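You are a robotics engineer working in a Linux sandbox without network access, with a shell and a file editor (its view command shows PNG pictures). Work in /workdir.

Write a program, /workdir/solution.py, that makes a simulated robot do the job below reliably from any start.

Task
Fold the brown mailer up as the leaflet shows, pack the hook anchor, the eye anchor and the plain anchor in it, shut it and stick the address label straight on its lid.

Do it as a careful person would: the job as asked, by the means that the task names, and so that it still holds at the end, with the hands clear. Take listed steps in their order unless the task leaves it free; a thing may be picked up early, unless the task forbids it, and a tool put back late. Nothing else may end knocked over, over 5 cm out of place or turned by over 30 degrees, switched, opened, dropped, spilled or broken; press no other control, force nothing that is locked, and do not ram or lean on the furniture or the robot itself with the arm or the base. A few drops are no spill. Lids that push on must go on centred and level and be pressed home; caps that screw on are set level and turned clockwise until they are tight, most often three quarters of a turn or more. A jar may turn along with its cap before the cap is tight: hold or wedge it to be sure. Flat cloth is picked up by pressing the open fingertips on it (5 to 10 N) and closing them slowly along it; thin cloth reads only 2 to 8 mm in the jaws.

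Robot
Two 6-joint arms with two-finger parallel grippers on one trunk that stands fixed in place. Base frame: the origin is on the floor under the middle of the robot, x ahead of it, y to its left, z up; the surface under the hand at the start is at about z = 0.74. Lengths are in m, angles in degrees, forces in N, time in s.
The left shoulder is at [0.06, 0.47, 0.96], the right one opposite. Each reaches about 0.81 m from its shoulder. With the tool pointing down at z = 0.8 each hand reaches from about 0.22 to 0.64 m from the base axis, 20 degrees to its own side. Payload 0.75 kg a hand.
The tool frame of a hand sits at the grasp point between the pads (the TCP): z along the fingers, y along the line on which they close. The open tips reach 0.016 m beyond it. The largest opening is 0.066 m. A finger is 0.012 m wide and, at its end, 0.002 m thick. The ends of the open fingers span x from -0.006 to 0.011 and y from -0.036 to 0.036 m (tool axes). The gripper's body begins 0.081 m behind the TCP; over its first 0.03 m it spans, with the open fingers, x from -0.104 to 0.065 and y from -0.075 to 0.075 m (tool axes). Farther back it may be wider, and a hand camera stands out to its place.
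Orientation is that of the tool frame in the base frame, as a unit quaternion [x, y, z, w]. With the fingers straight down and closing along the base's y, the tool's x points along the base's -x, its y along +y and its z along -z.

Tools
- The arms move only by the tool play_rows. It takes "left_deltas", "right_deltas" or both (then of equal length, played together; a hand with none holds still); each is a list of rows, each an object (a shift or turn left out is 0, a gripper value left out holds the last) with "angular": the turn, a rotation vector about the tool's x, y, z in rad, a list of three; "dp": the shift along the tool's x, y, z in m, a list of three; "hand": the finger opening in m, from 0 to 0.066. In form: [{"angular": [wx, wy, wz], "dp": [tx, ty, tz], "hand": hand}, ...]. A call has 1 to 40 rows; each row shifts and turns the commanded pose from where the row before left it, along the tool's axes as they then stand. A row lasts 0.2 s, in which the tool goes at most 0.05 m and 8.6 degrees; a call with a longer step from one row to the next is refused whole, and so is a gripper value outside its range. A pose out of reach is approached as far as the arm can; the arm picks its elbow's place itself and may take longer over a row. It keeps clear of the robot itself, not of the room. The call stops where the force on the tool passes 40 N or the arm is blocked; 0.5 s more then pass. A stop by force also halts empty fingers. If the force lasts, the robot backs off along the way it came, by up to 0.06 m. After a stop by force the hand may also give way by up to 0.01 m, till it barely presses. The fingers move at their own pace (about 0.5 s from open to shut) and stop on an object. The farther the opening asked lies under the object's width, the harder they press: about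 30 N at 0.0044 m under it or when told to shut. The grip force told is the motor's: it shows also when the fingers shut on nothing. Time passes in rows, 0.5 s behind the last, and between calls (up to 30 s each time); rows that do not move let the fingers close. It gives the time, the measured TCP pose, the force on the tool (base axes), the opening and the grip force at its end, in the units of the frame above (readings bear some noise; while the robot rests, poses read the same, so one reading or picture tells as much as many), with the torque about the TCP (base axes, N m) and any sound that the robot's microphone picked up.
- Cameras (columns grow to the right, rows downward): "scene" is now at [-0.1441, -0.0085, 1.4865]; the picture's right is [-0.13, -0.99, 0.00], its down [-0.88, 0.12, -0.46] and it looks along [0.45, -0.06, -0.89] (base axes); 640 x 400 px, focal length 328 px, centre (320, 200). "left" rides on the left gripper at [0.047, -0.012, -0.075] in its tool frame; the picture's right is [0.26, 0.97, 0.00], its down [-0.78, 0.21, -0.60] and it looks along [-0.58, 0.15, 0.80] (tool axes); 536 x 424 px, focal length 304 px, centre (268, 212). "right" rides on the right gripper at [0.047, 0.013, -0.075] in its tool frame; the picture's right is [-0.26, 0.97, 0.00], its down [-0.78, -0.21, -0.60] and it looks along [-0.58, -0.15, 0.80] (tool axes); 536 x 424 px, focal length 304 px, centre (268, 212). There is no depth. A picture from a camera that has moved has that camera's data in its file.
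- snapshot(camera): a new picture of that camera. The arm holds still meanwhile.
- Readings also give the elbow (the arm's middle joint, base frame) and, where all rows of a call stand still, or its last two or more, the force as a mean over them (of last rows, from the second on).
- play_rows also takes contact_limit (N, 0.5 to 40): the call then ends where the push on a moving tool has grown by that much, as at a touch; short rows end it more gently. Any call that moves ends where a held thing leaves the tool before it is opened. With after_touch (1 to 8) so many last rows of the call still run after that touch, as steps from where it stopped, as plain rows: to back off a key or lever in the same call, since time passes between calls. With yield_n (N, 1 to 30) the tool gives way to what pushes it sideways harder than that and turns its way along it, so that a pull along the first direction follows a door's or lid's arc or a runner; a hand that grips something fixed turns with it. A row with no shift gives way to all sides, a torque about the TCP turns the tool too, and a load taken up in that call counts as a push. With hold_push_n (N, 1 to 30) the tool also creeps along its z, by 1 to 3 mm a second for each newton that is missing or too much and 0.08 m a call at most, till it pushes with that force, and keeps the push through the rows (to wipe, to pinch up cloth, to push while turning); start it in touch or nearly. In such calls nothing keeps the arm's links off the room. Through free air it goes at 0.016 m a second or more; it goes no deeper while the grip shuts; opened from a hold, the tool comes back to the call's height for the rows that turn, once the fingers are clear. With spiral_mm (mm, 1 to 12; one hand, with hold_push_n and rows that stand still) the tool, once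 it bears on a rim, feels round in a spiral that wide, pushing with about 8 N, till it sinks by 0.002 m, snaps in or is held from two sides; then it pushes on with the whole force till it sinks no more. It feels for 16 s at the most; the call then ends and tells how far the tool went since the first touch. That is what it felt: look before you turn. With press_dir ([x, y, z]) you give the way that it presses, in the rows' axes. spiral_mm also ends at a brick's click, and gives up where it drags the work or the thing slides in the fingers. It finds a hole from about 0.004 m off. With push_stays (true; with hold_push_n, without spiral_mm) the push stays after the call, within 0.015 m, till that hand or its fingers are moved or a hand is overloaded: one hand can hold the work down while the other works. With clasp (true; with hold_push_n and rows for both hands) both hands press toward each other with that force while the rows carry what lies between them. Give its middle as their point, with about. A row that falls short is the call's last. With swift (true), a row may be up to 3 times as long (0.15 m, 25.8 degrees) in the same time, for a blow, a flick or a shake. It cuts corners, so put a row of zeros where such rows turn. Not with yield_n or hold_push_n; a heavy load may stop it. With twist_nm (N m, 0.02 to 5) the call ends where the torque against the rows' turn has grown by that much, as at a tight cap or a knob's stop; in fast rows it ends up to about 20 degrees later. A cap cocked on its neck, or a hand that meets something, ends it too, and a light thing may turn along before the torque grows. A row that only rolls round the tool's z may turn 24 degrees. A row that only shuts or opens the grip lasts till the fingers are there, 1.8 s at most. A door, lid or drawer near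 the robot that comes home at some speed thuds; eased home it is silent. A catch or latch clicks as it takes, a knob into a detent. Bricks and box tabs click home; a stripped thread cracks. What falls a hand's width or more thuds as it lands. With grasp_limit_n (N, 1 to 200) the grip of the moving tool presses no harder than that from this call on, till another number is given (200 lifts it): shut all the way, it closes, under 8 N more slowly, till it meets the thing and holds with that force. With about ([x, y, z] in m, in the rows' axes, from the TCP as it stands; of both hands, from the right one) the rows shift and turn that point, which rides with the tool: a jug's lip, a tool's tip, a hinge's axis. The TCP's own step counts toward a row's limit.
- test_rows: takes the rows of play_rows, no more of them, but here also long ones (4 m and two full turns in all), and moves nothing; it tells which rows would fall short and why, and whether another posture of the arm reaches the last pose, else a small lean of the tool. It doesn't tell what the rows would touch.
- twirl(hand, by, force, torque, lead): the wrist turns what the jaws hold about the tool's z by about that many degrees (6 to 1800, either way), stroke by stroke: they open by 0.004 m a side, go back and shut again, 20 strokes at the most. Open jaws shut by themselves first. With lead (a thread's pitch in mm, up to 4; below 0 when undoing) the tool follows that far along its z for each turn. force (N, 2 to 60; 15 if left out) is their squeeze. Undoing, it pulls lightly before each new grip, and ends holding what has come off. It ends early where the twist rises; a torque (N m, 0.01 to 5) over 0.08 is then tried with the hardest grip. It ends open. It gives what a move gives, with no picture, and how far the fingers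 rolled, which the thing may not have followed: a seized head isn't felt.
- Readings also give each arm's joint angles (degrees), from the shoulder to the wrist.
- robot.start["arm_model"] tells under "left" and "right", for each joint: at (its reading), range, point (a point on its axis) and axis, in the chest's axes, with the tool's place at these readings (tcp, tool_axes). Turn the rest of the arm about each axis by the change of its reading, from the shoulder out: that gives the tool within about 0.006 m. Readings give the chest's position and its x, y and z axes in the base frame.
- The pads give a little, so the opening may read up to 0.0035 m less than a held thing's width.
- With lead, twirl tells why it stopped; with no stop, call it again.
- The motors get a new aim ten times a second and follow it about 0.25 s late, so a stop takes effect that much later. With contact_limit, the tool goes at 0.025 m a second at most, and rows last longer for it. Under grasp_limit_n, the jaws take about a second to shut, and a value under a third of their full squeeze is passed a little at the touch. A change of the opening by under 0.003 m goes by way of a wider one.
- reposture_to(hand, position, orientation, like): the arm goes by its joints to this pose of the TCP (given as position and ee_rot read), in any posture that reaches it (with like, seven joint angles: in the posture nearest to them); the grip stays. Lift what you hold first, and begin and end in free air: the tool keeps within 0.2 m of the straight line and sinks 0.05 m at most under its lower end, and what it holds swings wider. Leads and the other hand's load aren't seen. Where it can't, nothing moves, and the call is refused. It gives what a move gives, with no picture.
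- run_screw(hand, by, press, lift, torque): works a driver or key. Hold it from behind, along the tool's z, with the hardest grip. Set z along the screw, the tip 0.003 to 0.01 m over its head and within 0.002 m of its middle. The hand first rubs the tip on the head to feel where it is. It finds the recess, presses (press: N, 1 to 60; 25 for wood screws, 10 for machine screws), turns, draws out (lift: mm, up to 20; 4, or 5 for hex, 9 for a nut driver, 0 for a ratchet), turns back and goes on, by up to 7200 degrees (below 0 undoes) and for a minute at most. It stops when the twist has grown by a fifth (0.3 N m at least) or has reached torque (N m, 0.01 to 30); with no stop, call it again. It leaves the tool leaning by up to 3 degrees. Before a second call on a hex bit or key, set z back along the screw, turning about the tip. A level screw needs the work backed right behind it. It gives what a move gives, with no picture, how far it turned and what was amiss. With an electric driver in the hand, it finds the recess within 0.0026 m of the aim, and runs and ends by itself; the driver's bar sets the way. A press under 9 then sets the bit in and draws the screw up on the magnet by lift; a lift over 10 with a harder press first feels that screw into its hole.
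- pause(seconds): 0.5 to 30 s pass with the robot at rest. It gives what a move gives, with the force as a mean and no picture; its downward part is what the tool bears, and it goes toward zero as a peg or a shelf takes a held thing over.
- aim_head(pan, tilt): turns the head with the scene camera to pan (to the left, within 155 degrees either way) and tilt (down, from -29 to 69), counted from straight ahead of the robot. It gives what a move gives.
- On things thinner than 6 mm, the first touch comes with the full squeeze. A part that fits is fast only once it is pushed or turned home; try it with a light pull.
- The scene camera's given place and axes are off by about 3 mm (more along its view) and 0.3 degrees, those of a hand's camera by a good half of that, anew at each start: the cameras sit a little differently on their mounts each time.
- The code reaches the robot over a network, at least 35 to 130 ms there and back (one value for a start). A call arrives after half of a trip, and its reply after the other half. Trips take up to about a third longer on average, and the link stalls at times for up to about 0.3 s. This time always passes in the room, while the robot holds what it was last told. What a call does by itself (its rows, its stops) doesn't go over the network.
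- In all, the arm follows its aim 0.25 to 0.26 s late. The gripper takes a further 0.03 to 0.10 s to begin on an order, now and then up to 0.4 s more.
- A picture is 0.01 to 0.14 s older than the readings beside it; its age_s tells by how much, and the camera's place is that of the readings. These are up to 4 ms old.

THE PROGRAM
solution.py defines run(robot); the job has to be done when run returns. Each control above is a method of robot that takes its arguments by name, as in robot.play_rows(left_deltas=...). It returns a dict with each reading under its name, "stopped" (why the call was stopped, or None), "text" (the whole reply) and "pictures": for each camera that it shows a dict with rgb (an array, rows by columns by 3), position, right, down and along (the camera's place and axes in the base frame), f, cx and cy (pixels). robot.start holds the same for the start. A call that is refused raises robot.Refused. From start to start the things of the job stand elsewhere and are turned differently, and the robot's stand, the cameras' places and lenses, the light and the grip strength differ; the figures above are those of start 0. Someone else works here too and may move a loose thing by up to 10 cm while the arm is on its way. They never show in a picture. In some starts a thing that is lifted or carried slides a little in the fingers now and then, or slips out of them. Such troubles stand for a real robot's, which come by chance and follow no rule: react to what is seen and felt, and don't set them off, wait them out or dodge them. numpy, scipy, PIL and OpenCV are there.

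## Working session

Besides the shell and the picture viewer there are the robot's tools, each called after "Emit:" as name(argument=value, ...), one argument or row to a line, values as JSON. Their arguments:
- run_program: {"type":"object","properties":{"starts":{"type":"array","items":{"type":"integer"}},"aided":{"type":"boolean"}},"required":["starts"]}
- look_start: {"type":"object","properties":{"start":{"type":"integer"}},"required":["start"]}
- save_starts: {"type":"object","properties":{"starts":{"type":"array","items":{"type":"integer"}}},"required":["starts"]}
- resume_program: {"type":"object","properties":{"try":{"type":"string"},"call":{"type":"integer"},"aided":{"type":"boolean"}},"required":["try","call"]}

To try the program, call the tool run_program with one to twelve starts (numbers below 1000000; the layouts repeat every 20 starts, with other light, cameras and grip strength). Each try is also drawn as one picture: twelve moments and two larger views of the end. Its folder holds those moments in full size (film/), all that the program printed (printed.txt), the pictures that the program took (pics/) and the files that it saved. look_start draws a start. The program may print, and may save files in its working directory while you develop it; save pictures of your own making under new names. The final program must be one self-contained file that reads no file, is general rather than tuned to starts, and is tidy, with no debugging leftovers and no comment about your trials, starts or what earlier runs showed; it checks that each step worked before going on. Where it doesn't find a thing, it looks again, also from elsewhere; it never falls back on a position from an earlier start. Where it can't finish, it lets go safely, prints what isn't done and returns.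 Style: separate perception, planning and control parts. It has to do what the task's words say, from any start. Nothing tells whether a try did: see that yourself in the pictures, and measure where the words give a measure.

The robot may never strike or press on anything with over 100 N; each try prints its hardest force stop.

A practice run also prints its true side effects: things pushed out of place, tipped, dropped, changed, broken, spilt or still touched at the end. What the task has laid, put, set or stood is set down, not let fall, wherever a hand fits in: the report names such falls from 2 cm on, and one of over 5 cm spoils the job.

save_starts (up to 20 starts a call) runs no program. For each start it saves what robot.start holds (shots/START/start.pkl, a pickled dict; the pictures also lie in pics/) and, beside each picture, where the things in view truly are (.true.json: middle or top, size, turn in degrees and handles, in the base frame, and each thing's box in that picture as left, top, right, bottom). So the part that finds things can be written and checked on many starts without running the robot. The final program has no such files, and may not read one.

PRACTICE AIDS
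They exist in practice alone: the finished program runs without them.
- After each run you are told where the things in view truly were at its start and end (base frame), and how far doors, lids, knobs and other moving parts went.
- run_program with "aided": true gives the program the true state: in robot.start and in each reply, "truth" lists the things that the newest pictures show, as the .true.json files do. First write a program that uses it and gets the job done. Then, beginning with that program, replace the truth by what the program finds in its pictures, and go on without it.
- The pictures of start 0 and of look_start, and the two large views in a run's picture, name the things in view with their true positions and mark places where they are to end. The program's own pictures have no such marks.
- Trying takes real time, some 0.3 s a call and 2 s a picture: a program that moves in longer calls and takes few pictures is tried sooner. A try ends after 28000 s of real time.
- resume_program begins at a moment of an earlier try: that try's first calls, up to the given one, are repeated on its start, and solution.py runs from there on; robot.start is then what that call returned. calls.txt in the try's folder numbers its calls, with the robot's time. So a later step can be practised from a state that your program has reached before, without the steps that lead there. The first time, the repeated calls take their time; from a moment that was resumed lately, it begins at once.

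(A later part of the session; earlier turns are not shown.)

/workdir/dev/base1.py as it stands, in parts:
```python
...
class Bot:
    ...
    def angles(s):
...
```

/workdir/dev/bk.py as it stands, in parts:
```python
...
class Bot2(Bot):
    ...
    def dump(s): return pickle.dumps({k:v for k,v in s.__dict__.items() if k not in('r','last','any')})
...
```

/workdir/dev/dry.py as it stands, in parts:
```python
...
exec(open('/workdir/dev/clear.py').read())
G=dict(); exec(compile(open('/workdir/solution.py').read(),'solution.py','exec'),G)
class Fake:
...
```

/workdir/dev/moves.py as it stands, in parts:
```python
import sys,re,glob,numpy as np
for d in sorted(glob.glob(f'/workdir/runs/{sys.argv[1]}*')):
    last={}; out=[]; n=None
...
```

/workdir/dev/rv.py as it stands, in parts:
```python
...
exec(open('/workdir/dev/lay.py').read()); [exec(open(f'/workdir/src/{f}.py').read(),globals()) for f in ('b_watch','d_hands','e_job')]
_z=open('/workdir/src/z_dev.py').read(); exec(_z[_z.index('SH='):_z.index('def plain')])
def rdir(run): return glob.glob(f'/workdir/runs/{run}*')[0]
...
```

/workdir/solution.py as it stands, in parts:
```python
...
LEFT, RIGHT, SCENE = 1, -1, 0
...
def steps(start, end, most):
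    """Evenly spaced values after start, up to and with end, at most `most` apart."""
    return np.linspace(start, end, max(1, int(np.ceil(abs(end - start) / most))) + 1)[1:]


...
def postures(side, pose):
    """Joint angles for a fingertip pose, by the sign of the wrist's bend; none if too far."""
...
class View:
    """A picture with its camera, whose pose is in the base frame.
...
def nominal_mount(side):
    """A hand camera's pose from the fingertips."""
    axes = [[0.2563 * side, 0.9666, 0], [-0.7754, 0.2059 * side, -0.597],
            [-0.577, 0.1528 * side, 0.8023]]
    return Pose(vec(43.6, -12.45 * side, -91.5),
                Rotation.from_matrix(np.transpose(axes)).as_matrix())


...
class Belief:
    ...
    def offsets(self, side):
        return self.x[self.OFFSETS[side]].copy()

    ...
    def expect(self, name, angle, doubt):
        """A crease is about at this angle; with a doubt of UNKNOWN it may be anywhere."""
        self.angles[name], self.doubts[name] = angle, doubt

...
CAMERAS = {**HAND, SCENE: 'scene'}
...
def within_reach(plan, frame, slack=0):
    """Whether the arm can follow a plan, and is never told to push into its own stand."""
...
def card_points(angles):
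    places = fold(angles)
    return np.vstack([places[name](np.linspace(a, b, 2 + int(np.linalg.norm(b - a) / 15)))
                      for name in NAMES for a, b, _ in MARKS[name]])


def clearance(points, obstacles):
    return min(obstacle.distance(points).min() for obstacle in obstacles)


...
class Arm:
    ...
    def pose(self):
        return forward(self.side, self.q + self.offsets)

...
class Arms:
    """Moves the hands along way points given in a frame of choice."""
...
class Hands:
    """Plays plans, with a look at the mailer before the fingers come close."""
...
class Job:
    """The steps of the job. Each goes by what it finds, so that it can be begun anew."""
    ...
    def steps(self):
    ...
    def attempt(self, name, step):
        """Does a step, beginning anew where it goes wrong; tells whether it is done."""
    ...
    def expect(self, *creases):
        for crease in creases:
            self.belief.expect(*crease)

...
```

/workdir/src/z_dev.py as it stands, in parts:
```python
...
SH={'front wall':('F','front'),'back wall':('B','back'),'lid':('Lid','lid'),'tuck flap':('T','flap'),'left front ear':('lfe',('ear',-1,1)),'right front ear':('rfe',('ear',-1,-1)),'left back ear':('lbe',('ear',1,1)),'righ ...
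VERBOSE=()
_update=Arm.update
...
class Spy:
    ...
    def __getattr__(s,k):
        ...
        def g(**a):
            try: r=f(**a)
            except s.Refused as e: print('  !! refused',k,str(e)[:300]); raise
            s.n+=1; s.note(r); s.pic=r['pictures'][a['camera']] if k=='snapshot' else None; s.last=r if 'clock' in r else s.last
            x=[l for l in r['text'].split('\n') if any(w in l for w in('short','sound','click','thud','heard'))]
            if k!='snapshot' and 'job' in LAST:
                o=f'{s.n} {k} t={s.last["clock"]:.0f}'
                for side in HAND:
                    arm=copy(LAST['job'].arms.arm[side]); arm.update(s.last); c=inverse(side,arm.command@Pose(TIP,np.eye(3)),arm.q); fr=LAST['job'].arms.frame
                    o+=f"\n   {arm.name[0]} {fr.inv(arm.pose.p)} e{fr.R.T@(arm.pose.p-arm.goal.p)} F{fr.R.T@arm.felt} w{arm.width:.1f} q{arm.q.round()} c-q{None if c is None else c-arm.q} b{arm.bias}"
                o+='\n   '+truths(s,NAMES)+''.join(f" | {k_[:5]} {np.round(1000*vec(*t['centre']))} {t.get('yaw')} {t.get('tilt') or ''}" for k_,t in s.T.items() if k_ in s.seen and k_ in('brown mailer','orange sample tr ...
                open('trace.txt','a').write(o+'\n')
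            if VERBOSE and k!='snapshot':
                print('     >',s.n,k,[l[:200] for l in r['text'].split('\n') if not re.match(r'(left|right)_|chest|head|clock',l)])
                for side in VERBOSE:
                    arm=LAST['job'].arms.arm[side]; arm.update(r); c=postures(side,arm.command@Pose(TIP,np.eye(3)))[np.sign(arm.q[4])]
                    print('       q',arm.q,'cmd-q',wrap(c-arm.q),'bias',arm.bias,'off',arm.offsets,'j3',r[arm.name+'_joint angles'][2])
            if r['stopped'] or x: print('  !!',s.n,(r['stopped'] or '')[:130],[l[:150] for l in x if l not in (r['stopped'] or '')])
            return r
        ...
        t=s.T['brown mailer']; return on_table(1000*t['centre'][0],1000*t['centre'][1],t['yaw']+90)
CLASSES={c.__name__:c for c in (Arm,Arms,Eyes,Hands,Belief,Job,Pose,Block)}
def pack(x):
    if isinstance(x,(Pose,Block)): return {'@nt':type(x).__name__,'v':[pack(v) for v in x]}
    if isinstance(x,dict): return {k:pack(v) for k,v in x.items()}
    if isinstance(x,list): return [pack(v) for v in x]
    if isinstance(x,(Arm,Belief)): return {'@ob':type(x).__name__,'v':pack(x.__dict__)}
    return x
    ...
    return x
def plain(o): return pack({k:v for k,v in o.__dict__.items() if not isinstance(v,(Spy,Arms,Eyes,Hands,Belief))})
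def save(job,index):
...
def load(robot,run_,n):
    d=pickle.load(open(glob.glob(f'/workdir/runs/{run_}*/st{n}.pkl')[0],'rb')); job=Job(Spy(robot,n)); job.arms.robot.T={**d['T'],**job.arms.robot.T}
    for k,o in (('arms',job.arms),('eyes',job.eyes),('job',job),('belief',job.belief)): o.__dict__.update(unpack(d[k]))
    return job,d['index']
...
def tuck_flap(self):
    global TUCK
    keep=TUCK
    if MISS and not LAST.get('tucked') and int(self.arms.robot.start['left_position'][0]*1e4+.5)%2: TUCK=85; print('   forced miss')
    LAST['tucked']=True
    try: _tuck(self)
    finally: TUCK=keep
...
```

View /workdir/v/m.png

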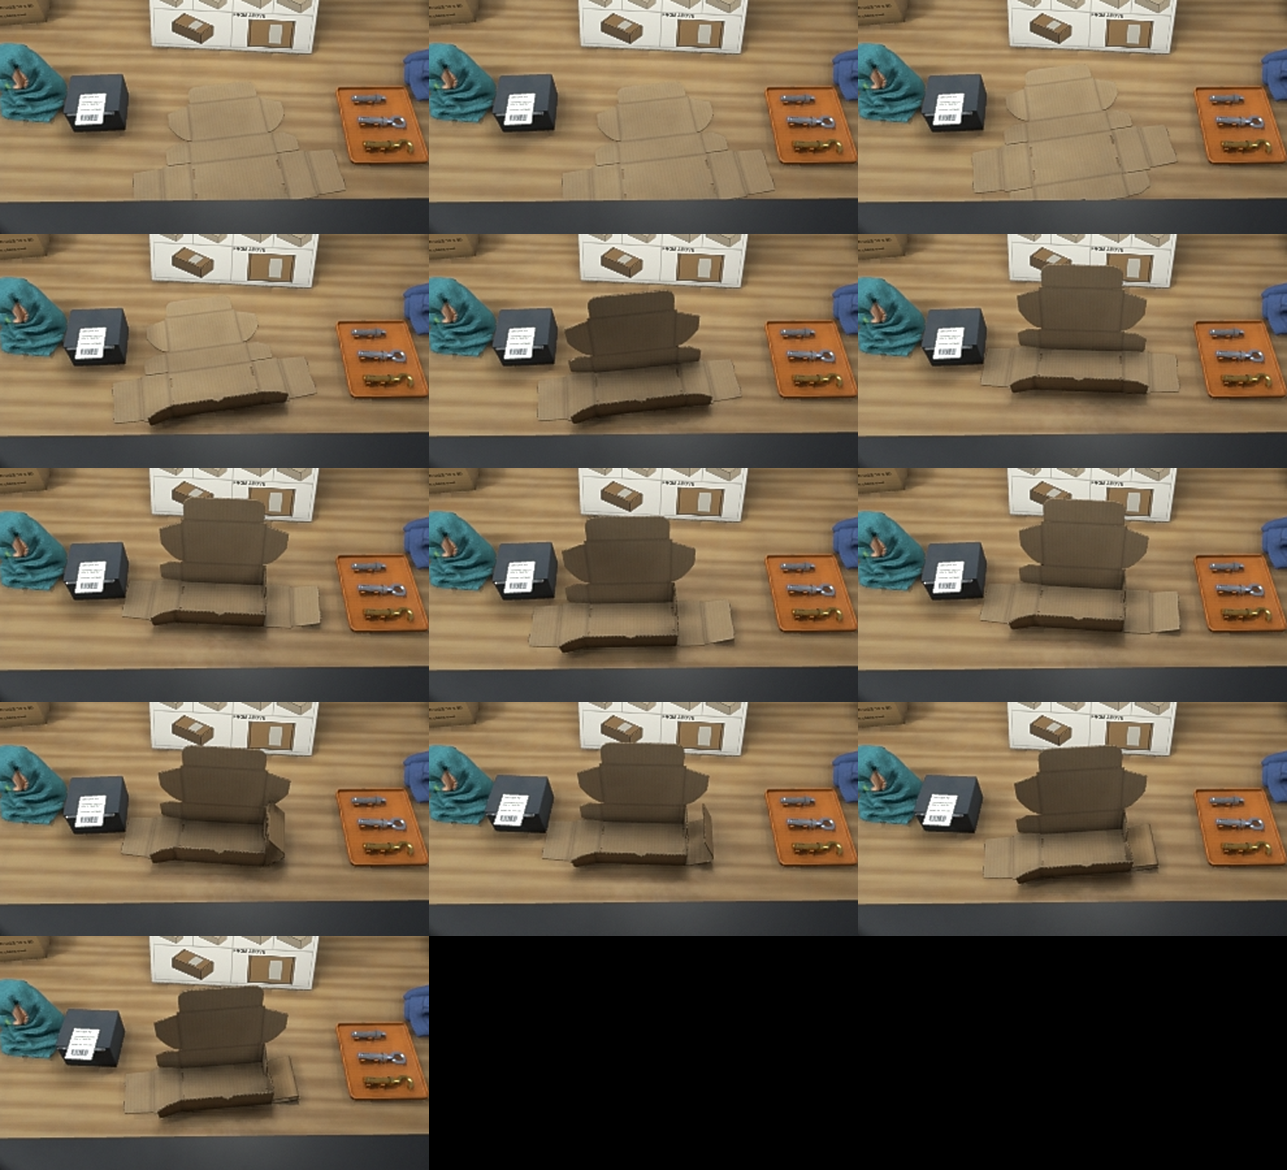

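```bash
cd /workdir; cat runs/073_start504/pics/197_right.json; cat > dev/replay.py <<'E'
# replay.py RUN [last pic]: runs the job's perception and decisions on the pictures of an unaided run
import sys,glob,json,os,pickle
run_=glob.glob(f'/workdir/runs/{sys.argv[1]}*')[0]; LASTPIC=int(sys.argv[2]) if len(sys.argv)>2 else 9999
exec(open(os.environ.get('SRC',run_+'/solution.py')).read())
np.set_printoptions(precision=1,suppress=True,linewidth=200)
_z=open('/workdir/src/z_dev.py').read(); exec(_z[_z.index('SH='):_z.index('VERBOSE=()')]); exec(_z[_z.index('CLASSES='):_z.index('def plain')])
files=[f for f in sorted(glob.glob(run_+'/pics/*.png')) if '/000_' not in f]
class Stop(BaseException): pass
class R:
    class Refused(Exception): pass
    start={f'{h}_{k}':v for h in ('left','right') for k,v in {'position':[.3,0,1],'ee_rot':[0,1,0,0],'width':.066,'joint angles':[30,0,0,80,0,90,30]}.items()}
    def aim_head(s,**k): return {}
    def snapshot(s,camera):
        if not files: raise Stop
        f=files.pop(0); s.n=int(os.path.basename(f)[:3])
        if s.n>LASTPIC: raise Stop
        if camera not in f[-12:]: print('diverged at',f,camera); raise Stop
        pic={**json.load(open(f[:-3]+'json')),'rgb':cv2.imread(f)[...,::-1]}; s.pic=pic
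        if camera!='scene':
            side={'left':LEFT,'right':RIGHT}[camera]; arm=job.arms.arm[side]
            arm.q=postures(side,View(pic,(0,0)).pose@nominal_mount(side).inv)[WR[side]]; arm.width=66; arm.q_goal=arm.q
        return {'pictures':{camera:pic}}
WR={}
Arms.take=lambda s,r:r; Arms.play=lambda s,*a,**k:True; Arms.wait=lambda s,t:None; Arms.reposture=lambda *a:None
Hands.prepare=lambda s,p:WR.__setitem__(p.side,p.wrist); Hands.let_go=lambda s:None
NOHOLD=eval(os.environ.get('NOHOLD','()'))
Hands.holds=lambda s,*a: robot.n not in NOHOLD
_lock=Job.lock_side
def lock(self,side,roll):
    if robot.n not in NOHOLD: self.expect((('outer', side), 90, 5), (('top', side), 80, 4), (('inner', side), 100, 4))
Job.lock_side=lock
L={}
_track=track
def track(*a,**k): L['fit']=f=_track(*a,**k); return f
def logged(name):
    f=getattr(Belief,name)
    def g(B,view,*a):
        before=dict(B.doubts); L['d']=L.get('d',0)+1; state=pickle.loads(pickle.dumps(pack(dict(B.__dict__))))
        ok=f(B,view,*a); L['d']-=1
        if not L['d']:
            pickle.dump(dict(pic={**robot.pic,'rgb':cv2.imencode('.png',np.asarray(robot.pic['rgb']))[1]},belief=state,args=pack(list(a)),T={},seen=(),kind=name,gap=66),open(f'{run_}/v{robot.n}.pkl','wb')) if not (L.get('n')==robot.n) else None
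            L['n']=robot.n
            print(robot.n,'scene' if name=='search' else CAMERAS[a[0]],'ok' if ok else 'NO',f"{L['fit'].score:.2f}/{L['fit'].pieces}",B.x[12:16],'' if name=='search' else B.offsets(a[0]),' '.join(f'{v}{B.angles[k]:.0f}'+'?'*int(B.doubts[k]>=5) for v,k in SH.values() if before[k]>4.5 or B.doubts[k]>=5 or (os.environ.get('ALL') and abs(B.angles[k])>3)))
        return ok
    setattr(Belief,name,g)
logged('see'); logged('search')
_site=choose_site
def choose_site(here,wish,angles,plans,obst,tol):
    r=_site(here,wish,angles,plans,obst,tol); print('   site',r and (r.p[:2],round(r.yaw)),'unfit',[i for i,p in enumerate(plans) if not within_reach(p,here,min(tol/3,2.5))],'room %.0f'%clearance(here(card_points(angles)),obst)); return r
robot=R(); job=Job(robot)
try:
    for name,step in job.steps():
        print('##',name)
        if not job.attempt(name,step): break
except Stop: pass
E
export OMP_NUM_THREADS=1; (ALL=1 NOHOLD="(206,)" python3 dev/replay.py 073_start504 241 > /tmp/r504.txt 2>&1 &); python3 dev/replay.py 073_start500 110 2>&1 | tail -32; sleep 30; cat /tmp/r504.txt
```

```text
{"position": [0.393, -0.2624, 0.8516], "right": [-0.2419, -0.8124, -0.5305], "down": [-0.8127, -0.1291, 0.5682], "along": [-0.5302, 0.5686, -0.629], "f": 304.5, "cx": 268.0, "cy": 212.0, "age_s": 0.017}## gauge the arms
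3 scene ok 0.78/133 [326.8  22.6 739.9 -26.1]  
6 left ok 0.69/131 [332.6  23.5 739.8 -26.3] [ 0.5 -0.3  0.  -0.9 -1.7  1.8] 
7 right ok 0.67/128 [333.3  23.  740.  -26.3] [ 0.4  0.  -0.  -1.2 -1.1 -1.5] 
9 left ok 0.69/121 [334.1  21.3 738.8 -26.1] [ 0.8 -0.   0.3 -1.3 -2.7  2.3] 
10 right ok 0.64/148 [333.3  21.2 738.3 -26.3] [ 0.4  0.1  0.3 -1.5 -1.3 -1.4] 
13 left ok 0.72/157 [332.9  20.9 738.2 -26.2] [ 1.   0.   0.3 -1.2 -2.7  2.3] 
14 right ok 0.67/143 [332.6  21.  738.2 -26.3] [ 0.5 -0.   0.3 -1.3 -1.3 -1.4] 
## raise the front wall
16 scene ok 0.78/132 [332.5  21.  738.1 -26.1]  
   site (array([340.,  15.]), 5) unfit [1, 2, 3, 6] room 8
18 left ok 0.65/91 [332.6  20.6 738.4 -26.2] [ 1.   0.   0.3 -1.2 -2.7  2.3] 
19 right ok 0.71/116 [332.6  20.6 738.6 -26.2] [ 0.4 -0.1  0.3 -1.4 -1.2 -1.2] 
26 scene ok 0.80/146 [341.   11.6 738.6   2.7]  
   site None unfit [] room 22
28 right ok 0.74/142 [340.7  11.1 738.5   2.6] [ 0.4 -0.   0.2 -1.4 -1.1 -1.3] 
34 right ok 0.70/149 [344.1  13.  738.7   1.2] [ 0.4 -0.   0.3 -1.4 -1.2 -1.3] rfe11
38 left ok 0.73/119 [344.3  12.6 738.7   1.1] [ 1.  -0.1  0.4 -1.3 -2.7  2.4] 
43 right ok 0.65/120 [345.   15.5 738.9   0.7] [ 0.4 -0.   0.1 -1.4 -1.  -1.3] 
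55 right ok 0.70/74 [343.8  16.4 739.1   1.5] [ 0.4  0.   0.2 -1.4 -1.  -1.3] F87 rfe1
## raise the back wall
58 scene ok 0.81/151 [345.5  17.2 739.1   1.2]  
   site None unfit [] room 26
60 right ok 0.70/111 [345.2  16.9 739.3   1.2] [ 0.4 -0.1  0.3 -1.3 -1.1 -1.3] 
66 right ok 0.72/84 [346.1  19.6 739.4   0.7] [ 0.4 -0.1  0.3 -1.2 -1.1 -1.3] rbe11
73 left ok 0.71/119 [346.2  19.8 739.3   0.6] [ 0.9 -0.2  0.5 -1.3 -2.6  2.5] 
77 right ok 0.72/121 [346.3  21.3 739.3   0.2] [ 0.4 -0.   0.2 -1.3 -1.1 -1.3] 
92 right ok 0.59/84 [344.5  22.  739.5   0.3] [ 0.4  0.   0.2 -1.4 -0.8 -1.4] B85 rbe-2
## fold the ears in on the right
diverged at /workdir/runs/073_start500/pics/097_right.png scene
```

```bash
cd /workdir; sleep 20; cat /tmp/r504.txt; for s in 500 501 502; do ls runs/073_start$s/pics/*.png | sed 's/.*\///;s/.png//' | sed -n '17,40p' | tr '\n' ' '; echo; done
```

```text
## gauge the arms
3 scene ok 0.75/103 [264.5 -37.1 740.    7.9]  
6 left ok 0.69/139 [261.6 -41.5 740.1   7.9] [-0.6 -0.   0.1  2.3  0.5  0.6] 
7 right ok 0.69/132 [263.9 -37.5 740.1   8. ] [-0.9 -0.3  0.6  0.7 -0.5  2.3] 
9 left ok 0.66/131 [264.  -37.3 739.8   7.9] [-1.4 -0.3  0.5  2.8  0.7 -0.3] 
10 right ok 0.63/141 [263.5 -37.3 738.9   7.8] [-0.8 -0.4  1.   0.9 -0.8  2.6] 
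13 left ok 0.68/143 [263.5 -37.2 738.9   7.8] [-1.3 -0.2  0.5  2.9  0.7 -0.4] 
14 right ok 0.68/139 [263.1 -37.1 738.8   7.7] [-0.7 -0.4  0.9  0.9 -0.8  2.7] 
## raise the front wall
16 scene ok 0.75/102 [263.  -37.1 738.8   7.8]  
   site (array([328.,  15.]), 10) unfit [1, 2, 3, 6] room 22
19 left ok 0.71/65 [263.4 -37.2 738.9   7.7] [-1.3 -0.2  0.5  2.9  0.7 -0.4] 
20 right ok 0.67/63 [263.  -37.  739.4   7.6] [-0.7 -0.4  0.9  0.9 -0.8  2.7] 
27 scene ok 0.76/132 [323.5  10.4 739.4   9.8]  
   site None unfit [] room 21
29 right ok 0.75/145 [323.8  11.  739.2   9.8] [-0.6 -0.5  1.1  0.8 -0.8  2.9] 
35 right ok 0.71/145 [329.   11.8 739.3   8.1] [-0.6 -0.5  1.1  0.8 -0.8  2.9] rfe10
39 left ok 0.69/122 [327.8  12.4 739.    8.3] [-1.4 -0.3  0.7  2.9  0.7 -0.6] rfe10
44 right ok 0.65/121 [325.5  13.7 738.8   7.9] [-0.5 -0.5  1.2  1.  -1.   2.9] rfe12
56 right ok 0.71/68 [329.4  15.6 738.9   9.3] [-0.5 -0.5  1.2  0.9 -1.   2.9] F85 lfe-13 rfe-5
## raise the back wall
59 scene ok 0.80/135 [330.8  15.8 738.9   9.4]  F86 lfe-13 rfe-5
   site None unfit [] room 13
61 right ok 0.70/132 [330.6  15.3 739.    9.4] [-0.4 -0.6  1.3  1.1 -1.   2.9] F86 lfe-13 rfe-5
67 right ok 0.72/80 [331.2  18.  739.    8.7] [-0.4 -0.6  1.3  1.2 -1.   2.9] F86 lfe-13 rfe-5 rbe-0
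70 right ok 0.74/111 [331.5  18.1 739.    8.7] [-0.4 -0.6  1.4  1.2 -1.   2.9] F86 lfe-13 rfe-5
76 right ok 0.74/79 [334.3  21.6 739.    6.9] [-0.4 -0.6  1.4  1.3 -1.   2.8] F86 lfe-13 rfe-5 rbe12
82 left ok 0.70/124 [334.1  22.  738.9   6.8] [-1.3 -0.4  0.7  2.9  0.8 -0.6] F86 lfe-13 rfe-5 rbe13
87 right ok 0.72/124 [332.6  23.3 738.9   6.7] [-0.3 -0.6  1.3  1.1 -0.9  2.9] F86 lfe-13 rfe-5 rbe13
102 right ok 0.59/109 [327.6  25.9 739.    7.3] [-0.4 -0.5  1.3  1.2 -1.   2.9] F85 B86 lfe-13 rfe-5 rbe1
## fold the ears in on the right
107 scene ok 0.81/143 [330.1  25.7 739.    7.1]  F85 B86 lfe-14 rfe-4 lbe-3
   site (array([381.,  -8.]), -5) unfit [3, 6] room 5
111 left ok 0.71/85 [329.2  25.1 739.3   7.3] [-1.3 -0.4  0.7  2.8  0.6 -0.5] F86 B86 lfe-15 rfe-4 lbe-3
112 right ok 0.69/79 [329.1  25.2 739.4   7.4] [-0.4 -0.6  1.3  1.2 -1.   2.9] F85 B86 lfe-15 rfe-4 lbe-3
120 scene ok 0.80/138 [382.3  -2.7 739.4  -2.8]  F85 B79 lfe-15 rfe-4 lbe-4
   site None unfit [] room 1
123 right ok 0.70/86 [381.5  -2.6 739.6  -2.9] [-0.4 -0.5  1.3  1.2 -1.1  3. ] F84 B80 lfe-15 rfe-6 lbe-4
129 right ok 0.70/85 [381.9  -2.1 739.6  -3.8] [-0.4 -0.6  1.3  1.3 -1.1  3. ] F84 B79 lfe-15 rfe-6 lbe-4 Ri13
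132 left ok 0.70/104 [382.4  -2.1 739.6  -3.8] [-1.3 -0.5  0.7  2.8  0.8 -0.6] F85 B79 lfe-15 rfe-5 lbe-4 Ri16
139 right ok 0.71/144 [380.8  -0.4 739.7  -3.8] [-0.5 -0.6  1.2  1.3 -1.1  2.9] F85 B79 lfe-15 rfe-4 lbe-4 Ri14
146 right ok 0.72/155 [380.8   0.4 739.7  -3.8] [-0.5 -0.6  1.2  1.3 -1.1  2.9] F84 B79 lfe-15 rfe-4 lbe-4 rbe90 Ri14
153 right ok 0.70/154 [380.8   0.8 739.7  -3.8] [-0.5 -0.6  1.2  1.3 -1.1  2.9] F82 B79 lfe-15 rfe88 lbe-4 rbe90 Ri13
## roll the side on the right
161 scene ok 0.82/137 [382.8  -1.4 739.7  -3.8]  F83 B79 lfe-15 rfe88 lbe-5 rbe89 Ri13
   site (array([321.,  40.]), 5) unfit [] room 0
164 left ok 0.68/81 [382.3  -1.4 739.8  -3.8] [-1.3 -0.5  0.7  2.8  0.6 -0.5] F83 B79 lfe-16 rfe88 lbe-5 rbe89 Ri13
165 right ok 0.72/77 [382.5  -1.1 739.7  -3.8] [-0.5 -0.5  1.3  1.3 -1.1  2.8] F83 B78 lfe-16 rfe88 lbe-5 rbe88 Ri14
173 scene ok 0.83/146 [326.6  40.  739.7   1.2]  F83 B77 lfe-15 rfe88 lbe-5 rbe89 Ri14
   site (array([321.,  40.]), 5) unfit [1] room -12
176 left ok 0.67/82 [326.6  40.1 739.8   1. ] [-1.3 -0.5  0.7  2.8  0.6 -0.4] F83 B77 lfe-15 rfe88 lbe-5 rbe89 Ri14
177 right ok 0.72/85 [326.7  40.2 739.8   1.1] [-0.5 -0.5  1.4  1.3 -1.1  2.7] F83 B77 lfe-15 rfe88 lbe-5 rbe88 Ri15
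185 scene ok 0.84/142 [369.9  -3.2 739.8  -4.6]  F83 B76 lfe-15 rfe88 lbe-6 rbe88 Ri14
   site None unfit [] room 2
188 left ok 0.72/96 [370.   -3.2 739.7  -4.5] [-1.2 -0.4  0.7  2.8  0.7 -0.4] F83 B75 lfe-15 rfe87 lbe-6 rbe87 Ri16
197 right ok 0.72/118 [368.4  -1.8 739.8  -4.6] [-0.6 -0.6  1.4  1.5 -1.2  2.7] F86 B86 lfe-15 rfe87 lbe-6 rbe88 Ri14
206 right ok 0.76/73 [370.6  -0.3 739.7  -5.2] [-0.6 -0.6  1.3  1.6 -1.1  2.7] F87 B87 lfe-15 rfe87 lbe-6 rbe88 Ro40 Ri18
211 right ok 0.66/141 [369.9  -1.4 739.7  -5.1] [-0.6 -0.5  1.3  1.5 -1.1  2.7] F87 B87 lfe-14 rfe87 lbe-7 rbe88 Ro50 Rt38 Ri49
Trying to roll the side on the right: the side did not lock.
222 scene ok 0.81/125 [369.2  -1.  739.7  -5. ]  F87 B87 lfe-14 rfe86 lbe-8 rbe88 Ro51 Rt38 Ri48
   site (array([333.,  16.]), 10) unfit [] room -1
225 left ok 0.68/82 [369.1  -1.1 739.7  -4.9] [-1.3 -0.4  0.8  2.8  0.6 -0.4] F87 B87 lfe-15 rfe86 lbe-8 rbe88 Ro51 Rt38 Ri48
226 right ok 0.81/52 [369.3  -1.2 739.7  -4.9] [-0.6 -0.5  1.3  1.6 -1.1  2.7] F87 B87 lfe-15 rfe86 lbe-8 rbe88 Ro51 Rt37 Ri49
241 scene ok 0.80/125 [366.8  16.9 739.7  -2.4]  F83 B83 lfe-15 rfe86 lbe-8 rbe88 Ro53 Rt38 Ri50
   site (array([333.,  16.]), 10) unfit [] room 2
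038_left 043_right 055_right 058_scene 060_right 066_right 073_left 077_right 092_right 097_right 106_scene 108_right 110_scene 113_left 114_right 123_scene 126_right 132_right 134_left 141_right 149_right 156_right 162_scene 164_left 
038_left 043_right 055_right 058_scene 060_right 067_right 074_left 078_right 093_right 105_scene 107_right 109_scene 113_left 114_right 122_scene 125_right 131_right 133_left 140_right 147_right 154_right 159_scene 162_left 163_right 
039_left 043_right 056_right 059_scene 062_right 071_right 073_right 080_right 082_right 088_right 090_right 096_right 103_scene 106_left 108_right 116_scene 118_right 125_right 131_left 135_right 150_right 155_scene 158_left 159_right 
```

```bash
cd /workdir; cmp solution.py old/final_073.py && echo same; wc -l src/*.py solution.py; ls runs 2>/dev/null | tail -3; ls
```

```text
same
   319 src/a_geom.py
   528 src/b_percept.py
   133 src/b_things.py
   104 src/b_watch.py
   242 src/c_control.py
   654 src/c_plan.py
   107 src/d_hands.py
   519 src/e_job.py
   192 src/z_dev.py
  2606 solution.py
  5404 total
073_start509
073_start510
073_start511
__pycache__
dev
mk.sh
mont.py
old
pics
pr.sh
runs
shots
solution.py
src
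start0
v
```

```bash
cd /workdir; cat src/e_job.py
```

```text
# ======================================================================================
# The job
# ======================================================================================

class Job:
    """The steps of the job. Each goes by what it finds, so that it can be begun anew."""

    TRIES = 4

    def __init__(self, robot):
        self.arms = Arms(robot)
        self.eyes = Eyes(self.arms)
        self.hands = Hands(self.arms, self.eyes)
        self.belief = self.eyes.belief
        self.nipped = set()         # the creases at which the fingers have bent an edge up
        self.rolled = []            # the sides that are locked
        self.picked = set()         # the anchors that have been lifted
        self.packed = []            # where anchors lie in the mailer, in its frame
        self.is_shut = False
        self.is_laid = False        # whether the label has touched the lid

    def steps(self):
        return [('gauge the arms', self.gauge),
                *[(f'raise the {WALLS[end]} wall', partial(self.raise_wall, end)) for end in WALLS],
                *[(f'{what} on the {HAND[side]}', partial(step, side)) for side in (RIGHT, LEFT)
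                  for what, step in (('fold the ears in', self.fold_ears),
                                     ('roll the side', self.roll_side))],
                ('seat the sides', self.seat_sides),
                *[(f'pack the {anchor.name} anchor', partial(self.pack, anchor))
                  for anchor in ANCHORS],
                ('bend the wings', self.bend_wings), ('bend the flap', self.bend_flap),
                ('square the wings', self.square_wings), ('shut the lid', self.shut_lid),
                ('stick the label on', self.stick_label), ('smooth the label', self.smooth_label),
                ('have the lid shut', self.keep_shut),
                ('have the label straight', self.check_label)]

    def attempt(self, name, step):
        """Does a step, beginning anew where it goes wrong; tells whether it is done."""
        for _ in range(self.TRIES):
            try:
                self.hands.park()
                self.eyes.survey()
                step()
                return True
            except (Failed, self.arms.robot.Refused) as trouble:
                print(f'Trying to {name}: {trouble}.')
                self.nipped.clear()
                self.hands.let_go()
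        return False

    def angle(self, name):
        return self.hands.angle(name)

    def expect(self, *creases):
        for crease in creases:
            self.belief.expect(*crease)

    def unsettle(self, *names):
        """These creases are about to be worked on; where they end is open till then."""
        self.expect(*[(name, self.belief.angles[name], UNKNOWN) for name in names])

    def gauge(self):
        for plans in zip(*map(plan_views, HAND)):
            x, y, _ = np.clip(self.belief.place.p, (300, -40, 0), (380, 10, 0))
            self.arms.frame = on_table(x, y)
            self.hands.hover(*plans)
            self.hands.look(*plans)

    def bring(self, wish, plans):
        """Slides the mailer to where there is room and reach for the plans."""
        for stroke in range(8):
            here, angles, obstacles = self.belief.place, self.belief.angles, self.eyes.obstacles()
            site = choose_site(here, wish, angles, plans, obstacles, 4 + 2 * stroke)
            if site is None:
                return
            route = choose_route(here, site, angles, obstacles)
            if self.is_shut:
                presses = {side: Pose(vec(0, side * 95, LID_TOP), astride(side, 25))
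                           for side in HAND}
            elif self.angle('front') < 8:
                presses, route = choose_presses(route, obstacles)
            else:
                presses = {side: Pose(vec(-12, side * 135, CARD), astride(side, 0))
                           for side in HAND}
            require(len(route) > 1, 'the mailer is out of reach')
            self.slide(route[1:], presses)
        raise Failed('the mailer does not come to its place')

    def slide(self, route, presses):
        def plans():
            place = self.belief.place
            path = [planar(*(place.inv @ pose).p[:2], pose.yaw - place.yaw) for pose in route]
            if self.rolled and not self.is_shut:
                return [plan_carry(self.rolled[0], path)]
            return [plan_drag(side, press, path) for side, press in presses.items()]

        self.hands.hover(*plans())
        self.hands.look(*plans())
        moves = plans()
        for part in ('near', 'work', 'leave'):
            self.hands.play(part, *moves)
        self.belief.put(route[-1], 8, 4)
        self.hands.park()
        self.eyes.survey()

    def nip(self, plan, crease):
        """Bends a flat edge up far enough for a finger to get under it."""
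        for _ in range(4):
            if self.angle(crease) > (4.5 if crease in self.nipped else 9):
                return
            self.hands.approach(plan)
            self.unsettle(crease)
            self.hands.play('work', plan, grasp_limit_n=6)
            held = self.hands.holds(plan.side, 52.5)
            self.hands.play('leave', plan, grasp_limit_n=200)
            if held:
                self.nipped.add(crease)
            self.expect((crease, 12 if held else 1, 6))
            self.hands.look(plan)
        raise Failed('the edge does not come up')

    def raise_wall(self, end):
        hands, wall, ear = self.hands, WALLS[end], ('ear', end, RIGHT)
        start = self.angle(wall)
        if start > 75:
            return
        holds = {FRONT: [plan_hold(LEFT, 25, 30, 35, V)],
                 BACK: [plan_hold(LEFT, 5, 20, 20, V), plan_hold(LEFT, -20, 204, 10, V)]}[end]
        if start < 30:
            grasp, swing = plan_ear_scoop(end), plan_wall(end)
            plans = [*holds, plan_ear_nip(end), grasp, swing]
            if end == FRONT:
                plans += [plan_ear_nip(BACK), plan_ear_scoop(BACK), plan_wall(BACK)]
            self.bring(on_table(340, 15, 5), plans)
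            if start < 8:
                self.nip(plan_ear_nip(end), ear)
            grasp = plan_ear_scoop(end, self.angle(ear))
        else:
            grasp, swing = plan_ear_pinch(end, start, self.angle(ear)), plan_wall(end, start)
            holds = holds[-1:]
            self.bring(on_table(340, 15, 5), [*holds, grasp, swing])
        hands.hover(grasp._replace(hover=grasp.hover[:1]))
        hands.hold(holds[0])
        hands.approach(grasp)
        self.unsettle(wall, ear)
        hands.play('work', grasp)
        require(hands.holds(RIGHT, 0.9), 'the ear is not in the fingers')
        hands.play('near', swing, learn=False)
        for hold, next_hold in zip(holds, holds[1:]):
            hands.release(hold)
            hands.hold(next_hold, looking=False)
        hands.play('work', swing)
        self.arms.wait(WALL_WAIT[end])
        hands.play('leave', swing)
        self.expect((wall, 85, 8), (ear, 0, 8),
                    (('ear', end, LEFT), {FRONT: -13, BACK: -1}[end], 4))
        hands.release(holds[-1])
        hands.look(swing)
        require(self.angle(wall) > 75, 'the wall does not stand')

    def fold_ears(self, side):
        hands, hold, nip = self.hands, plan_side_hold(side), plan_side_nip(side)
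        sweeps = {end: plan_ear(end, side) for end in (BACK, FRONT)
                  if self.angle(('ear', end, side)) < 72}
        if not sweeps:
            return
        wish = {RIGHT: on_table(345, 40, 5), LEFT: on_table(355, -90, -5)}[side]
        plans = [hold, nip, *sweeps.values()]
        if not self.rolled:
            plans += [plan_erect(side), plan_side_scoop(side), plan_side_roll(side)]
        self.bring(wish, plans)
        self.nip(nip, ('inner', side))
        hands.hold(hold)
        hands.hover(plan_ear_view(side))
        self.eyes.look(side)
        for end, sweep_in in sweeps.items():
            ear = ('ear', end, side)
            hands.hover(sweep_in)
            hands.play('near', sweep_in)
            self.unsettle(ear)
            hands.play('work', sweep_in)
            self.arms.wait(12)
            hands.play('leave', sweep_in)
            self.expect((ear, 88, 10))
            hands.look(sweep_in)
            require(self.angle(ear) > 72, 'an ear sprang back')
        hands.release(hold)

    def roll_side(self, side):
        hands, hold = self.hands, plan_side_hold(side)
        outer, top, inner = creases = [(name, side) for name in ('outer', 'top', 'inner')]
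        nip, scoop = plan_side_nip(side), plan_side_scoop(side)
        erect = [] if self.rolled else [plan_erect(side)]

        def rolling():
            return plan_side_roll(side, *[self.belief.angles[crease] for crease in creases])

        if self.angle(outer) < 84:
            wish = {RIGHT: on_table(345, 40, 5), LEFT: on_table(350, -95, -5)}[side]
            flat = self.angle(outer) < 22
            plans = [nip, scoop, plan_side_roll(side)] if flat else [rolling()]
            self.bring(wish, [hold, *erect, *plans, plan_side_lock(side, 8)])
            if flat:
                self.nip(nip, inner)
            hands.hold(hold)
            for plan in erect:
                hands.hover(plan)
                hands.play('work', plan)
                self.expect(*[(wall, 86, 3) for wall in WALLS.values()])
            if flat:
                hands.approach(scoop)
                self.unsettle(outer)
                hands.play('work', scoop)
                hands.play('leave', scoop)
                self.expect((outer, 39, 10), (inner, 15, 6))
            hands.hover(plan_side_roll(side))
            self.eyes.look(side)
            require(self.belief.angles[outer] > 22, 'the side did not come up')
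            roll = rolling()
            hands.play('near', roll)
            self.expect((outer, 51, 10), (top, 32, 4), (inner, 68, 12))
            self.lock_side(side, roll)
            hands.release(hold)
            self.eyes.look(side)
            require(self.angle(outer) > 84, 'the side did not lock')
        self.expect((outer, 90, 0), (top, 82, 0), (inner, 98, 0),
                    *[(('ear', end, side), 90, 0) for end in WALLS])
        self.rolled.append(side)

    def lock_side(self, side, roll):
        """Rolls a side in, and works its two tabs home by their clicks."""
        arms, hands = self.arms, self.hands
        arms.clicks = 0
        hands.play('work', roll)
        for force in (8, 14, 20) if hands.holds(side, 6, 13) else ():
            lock = plan_side_lock(side, force)
            hands.play('work', lock)
            if arms.clicks >= 2:
                break
            arms.move(side, Way(gap=13, force=0 * Z), *lock.hover)
        if arms.clicks:
            self.expect((('outer', side), 90, 5), (('top', side), 80, 4), (('inner', side), 100, 4))
        hands.play('leave', plan_side_lock(side, 0) if arms.clicks else roll)

    def lid_tilt(self):
        return self.angle('back') + self.angle('lid') - 90

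    def come_to_packing_place(self):
        plans = [*plan_show(), plan_lay(WORLD), plan_tack(), plan_smooth(LABEL_SPOT)]
        if not self.is_shut:
            plans += [*[plan(side, -6) for side in HAND
                        for plan in (plan_wing_bend, plan_wing_squeeze)],
                      *map(plan_seat, HAND), plan_put(ANCHORS[0], -U, LEFT), plan_flap(-6),
                      plan_steady(), plan_lower(-6, 60), plan_tuck(), plan_press()]
        self.bring(on_table(390, -25), plans)

    def seat_sides(self):
        self.come_to_packing_place()
        plans = [plan_seat(side) for side in HAND]
        self.hands.work(*plans)
        require(all(self.arms.at(side).p[2] < LID_TOP + 8 for side in HAND),
                'a side stands too high')
        self.hands.play('leave', *plans)
        for side in HAND:
            self.expect((('outer', side), 90, 0), (('top', side), 86, 0), (('inner', side), 94, 0))

    def pack(self, anchor):
        hands = self.hands
        self.come_to_packing_place()
        if anchor.name in self.picked and self.lies_inside(anchor):
            return
        hands.park()
        pick, put = self.pick(anchor)
        source, self.arms.frame = self.arms.frame, self.belief.place
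        try:
            hands.play('hover', put, carrying=True)
            hands.look(put)
            for part in ('near', 'work'):
                hands.play(part, put, carrying=True)
            require(hands.holds(RIGHT, ANCHOR_THINNEST), 'the anchor has slipped')
        except Failed:
            if hands.holds(RIGHT, ANCHOR_THINNEST):
                self.put_back(pick, put, source)
            raise
        hands.play('leave', put)
        require(self.lies_inside(anchor), 'the anchor is not in the mailer')

    def pick(self, anchor):
        """Lifts an anchor; gives the plans for picking it and for laying it in."""
        arms, eyes, hands = self.arms, self.eyes, self.hands

        def packing(pose):
            arms.frame = on_table(*pose.p[:2], pose.yaw)
            plans = choose_packing(anchor, arms.frame, pose.p[2] - TABLE,
                                   self.belief.place, self.belief.angles)
            require(plans, 'the anchor is out of reach')
            return plans

        pose = eyes.anchor(anchor)
        for _ in range(3):
            hands.hover(packing(pose)[0])
            expected, pose = pose, eyes.anchor_near(anchor, pose)
            if np.linalg.norm(pose.p - expected.p) < 25:
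                break
        pick, put = packing(pose)
        hands.hover(pick)
        hands.play('near', pick)
        height = pose.p[2] - TABLE
        for along in (0, -3, 3, -6, 7, 0):
            pick = plan_pick(pick.hover[0].R, height, along)
            hands.play('work', pick)
            if hands.holds(RIGHT, *ANCHOR_WIDTH):
                self.picked.add(anchor.name)
                hands.play('leave', pick, carrying=True)
                return pick, put
            if hands.holds(RIGHT, -1, ANCHOR_WIDTH[0]):
                height = min(height, 12.5)
        raise Failed('the anchor is not in the fingers')

    def put_back(self, pick, put, source):
        here = self.arms.at(RIGHT)
        self.arms.move(RIGHT, Way(backed(here, max(95 - here.p[2], 0)), speed=10), *put.leave[-2:])
        self.arms.frame = source
        for part in ('hover', 'near', 'work', 'leave'):
            self.hands.play(part, plan_put_back(pick))

    def lies_inside(self, anchor):
        """Looks whether an anchor lies in the mailer, and notes where."""
        peek = plan_peek()
        self.hands.hover(peek)
        self.hands.look(peek)
        place = self.belief.place
        others = [Block(place @ other.pose, *other[1:]) for other in self.packed]
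        floor = place @ planar(0, 0, 0, 11)
        score, pose = find_anchor(self.eyes.view(RIGHT), anchor, floor, 70, others)
        self.hands.play('leave', peek)
        inside = score > 0.45 and (np.abs(place.inv(pose.p)[:2]) < (WALL_U, WING_V)).all()
        if inside:
            middle = pose @ planar(anchor.length / 2 - GRIP, 0)
            self.packed.append(Block(place.inv @ middle, vec(anchor.length / 2, 6), 30))
        return inside

    def bend_wings(self):
        self.come_to_packing_place()
        self.work_wings(plan_wing_bend, 40, 58)

    def square_wings(self):
        self.work_wings(plan_wing_squeeze, 88, 99)

    def work_wings(self, planner, least, expected):
        """Works on those wings, both at once, that are not yet bent as far as `least`."""
        hands, wings = self.hands, [('wing', side) for side in HAND]
        sides = [side for side in HAND if self.angle(('wing', side)) < least]
        if not sides:
            return
        plans = [planner(side, self.lid_tilt()) for side in sides]
        hands.hover(*plans)
        hands.look(*plans)
        plans = [planner(side, self.lid_tilt()) for side in sides]
        hands.play('near', *plans)
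        self.unsettle(*[('wing', side) for side in sides])
        hands.play('work', *plans)
        hands.play('leave', *plans)
        self.expect(*[(('wing', side), expected, 10) for side in sides],
                    ('lid', self.angle('lid'), 3))
        hands.look(*plans)
        require(min(map(self.angle, wings)) > least, 'a wing sprang back')

    def bend_flap(self):
        if self.angle('flap') > 40:
            return
        self.hands.hover(plan_flap(self.lid_tilt()))
        self.eyes.look(RIGHT)
        plan = plan_flap(self.lid_tilt())
        self.hands.play('near', plan)
        self.unsettle('flap')
        self.hands.play('work', plan)
        self.hands.play('leave', plan)
        self.expect(('flap', 60, 10), ('lid', self.angle('lid'), 3))
        self.hands.look(plan)
        require(self.angle('flap') > 40, 'the flap sprang back')

    def shut_lid(self):
        hands, hold, press = self.hands, plan_steady(), plan_press()
        if self.belief.doubts['lid'] >= SURE:
            self.look_at_lid()
        if self.lid_tilt() < 84:
            self.come_to_packing_place()
            hands.hold(hold)
            if self.lid_tilt() < 68:
                self.tuck_flap()
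            else:
                hands.approach(press)
            hands.play('work', press)
            self.arms.wait(10)
            hands.play('leave', press)
            hands.release(hold)
            self.look_at_lid()
            require(self.lid_tilt() >= 84, 'the lid sprang back')
        for name in ('front', 'back', 'lid', *children('lid')):
            self.expect((name, 90, 0))
        self.is_shut = True

    def tuck_flap(self):
        def lowering():
            return plan_lower(self.lid_tilt(), self.angle('flap'))

        self.hands.hover(lowering())
        self.eyes.look(RIGHT)
        lower = lowering()
        self.hands.play('near', lower)
        self.unsettle('lid')
        self.hands.play('work', lower, learn=True)
        for part in ('hover', 'work'):
            self.hands.play(part, plan_tuck())

    def look_at_lid(self):
        """Looks whether the lid is shut, ajar or open."""
        self.hands.hover(plan_press())
        self.expect(('back', 90, 2))
        self.eyes.look(RIGHT, [('lid', 90, 5), ('flap', 90, 0)], [('lid', 76, 5), ('flap', 92, 3)],
                       *[[('lid', angle, 8), ('flap', 62 - angle / 8, 8)] for angle in (53, 30, 8)])

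    def keep_shut(self):
        self.look_at_lid()
        self.is_shut = False
        self.shut_lid()

    def peel_label(self):
        arms, eyes, hands, peel = self.arms, self.eyes, self.hands, plan_peel()
        arms.frame = eyes.feeder
        hands.hover(peel)
        place = find_label(eyes.view(LEFT), eyes.feeder, 30, 18)
        require(place, 'the label is not where it was')
        arms.frame = eyes.feeder = place
        hands.play('near', peel)
        hands.play('work', peel)
        hands.keeping.add(LEFT)
        hands.play('leave', peel)

    def label_in_hand(self):
        """How the label lies off in the left hand's fingers, seen by the right hand's camera."""
        arms, (show, watch) = self.arms, plan_show()
        arms.frame = self.belief.place
        self.hands.hover(watch)
        self.hands.look(watch)
        self.hands.play('hover', show)
        pinch = Pose(arms.arm[LEFT].pose.p, arms.frame.R @ turn(V, LABEL_DIP))
        plane = pinch @ planar(LABEL_AHEAD, 0)
        place = find_label(self.eyes.view(RIGHT), plane, 20, 24)
        if not place:
            self.hands.keeping.clear()
        require(place, 'the label is not in the fingers')
        return plane.inv @ place

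    def label_on_lid(self):
        """The label's pose on the lid, in the mailer's frame; None if it is not there."""
        watch = plan_show()[1]
        self.hands.hover(watch)
        self.hands.look(watch)
        lid = self.belief.place @ planar(0, 0, 0, LID_TOP + 1)
        place = find_label(self.eyes.view(RIGHT), lid, 60, 24)
        return place and lid.inv @ place

    def stick_label(self):
        hands, tack = self.hands, plan_tack()
        if LEFT not in hands.keeping:
            if self.is_laid and self.label_on_lid():
                return
            self.keep_shut()
            self.come_to_packing_place()
            self.peel_label()
        lay = plan_lay(self.label_in_hand())
        for part in ('hover', 'near'):
            hands.play(part, lay)
        hands.keeping.clear()
        self.is_laid = True
        hands.play('work', lay)
        hands.hover(tack)
        hands.play('near', tack)
        hands.play('work', tack)
        hands.play('leave', lay)
        hands.play('leave', tack)
        require(self.label_on_lid(), 'the label is not on the lid')

    def smooth_label(self):
        site = self.label_on_lid()
        require(site, 'the label is not on the lid')
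        for part in ('hover', 'near', 'work', 'leave'):
            self.hands.play(part, plan_smooth(site))

    def check_label(self):
        site = self.label_on_lid()
        require(site, 'the label is not on the lid')
        require(abs(site.yaw) < 5, f'the label lies askew by {abs(site.yaw):.0f} degrees')

    def withdraw(self):
        """Leaves both hands empty and clear of the work."""
        try:
            if self.hands.keeping:
                self.arms.frame = self.eyes.feeder
                for part in ('hover', 'near', 'work', 'leave'):
                    self.hands.play(part, plan_unpeel())
                self.hands.keeping.clear()
            self.hands.park()
        except (Failed, self.arms.robot.Refused) as trouble:
            print(f'Trying to withdraw: {trouble}.')


def run(robot):
    job = Job(robot)
    steps_left = job.steps()
    while steps_left and job.attempt(*steps_left[0]):
        steps_left.pop(0)
    if steps_left:
        print('Not done:', '; '.join(name for name, _ in steps_left))
    job.withdraw()
```

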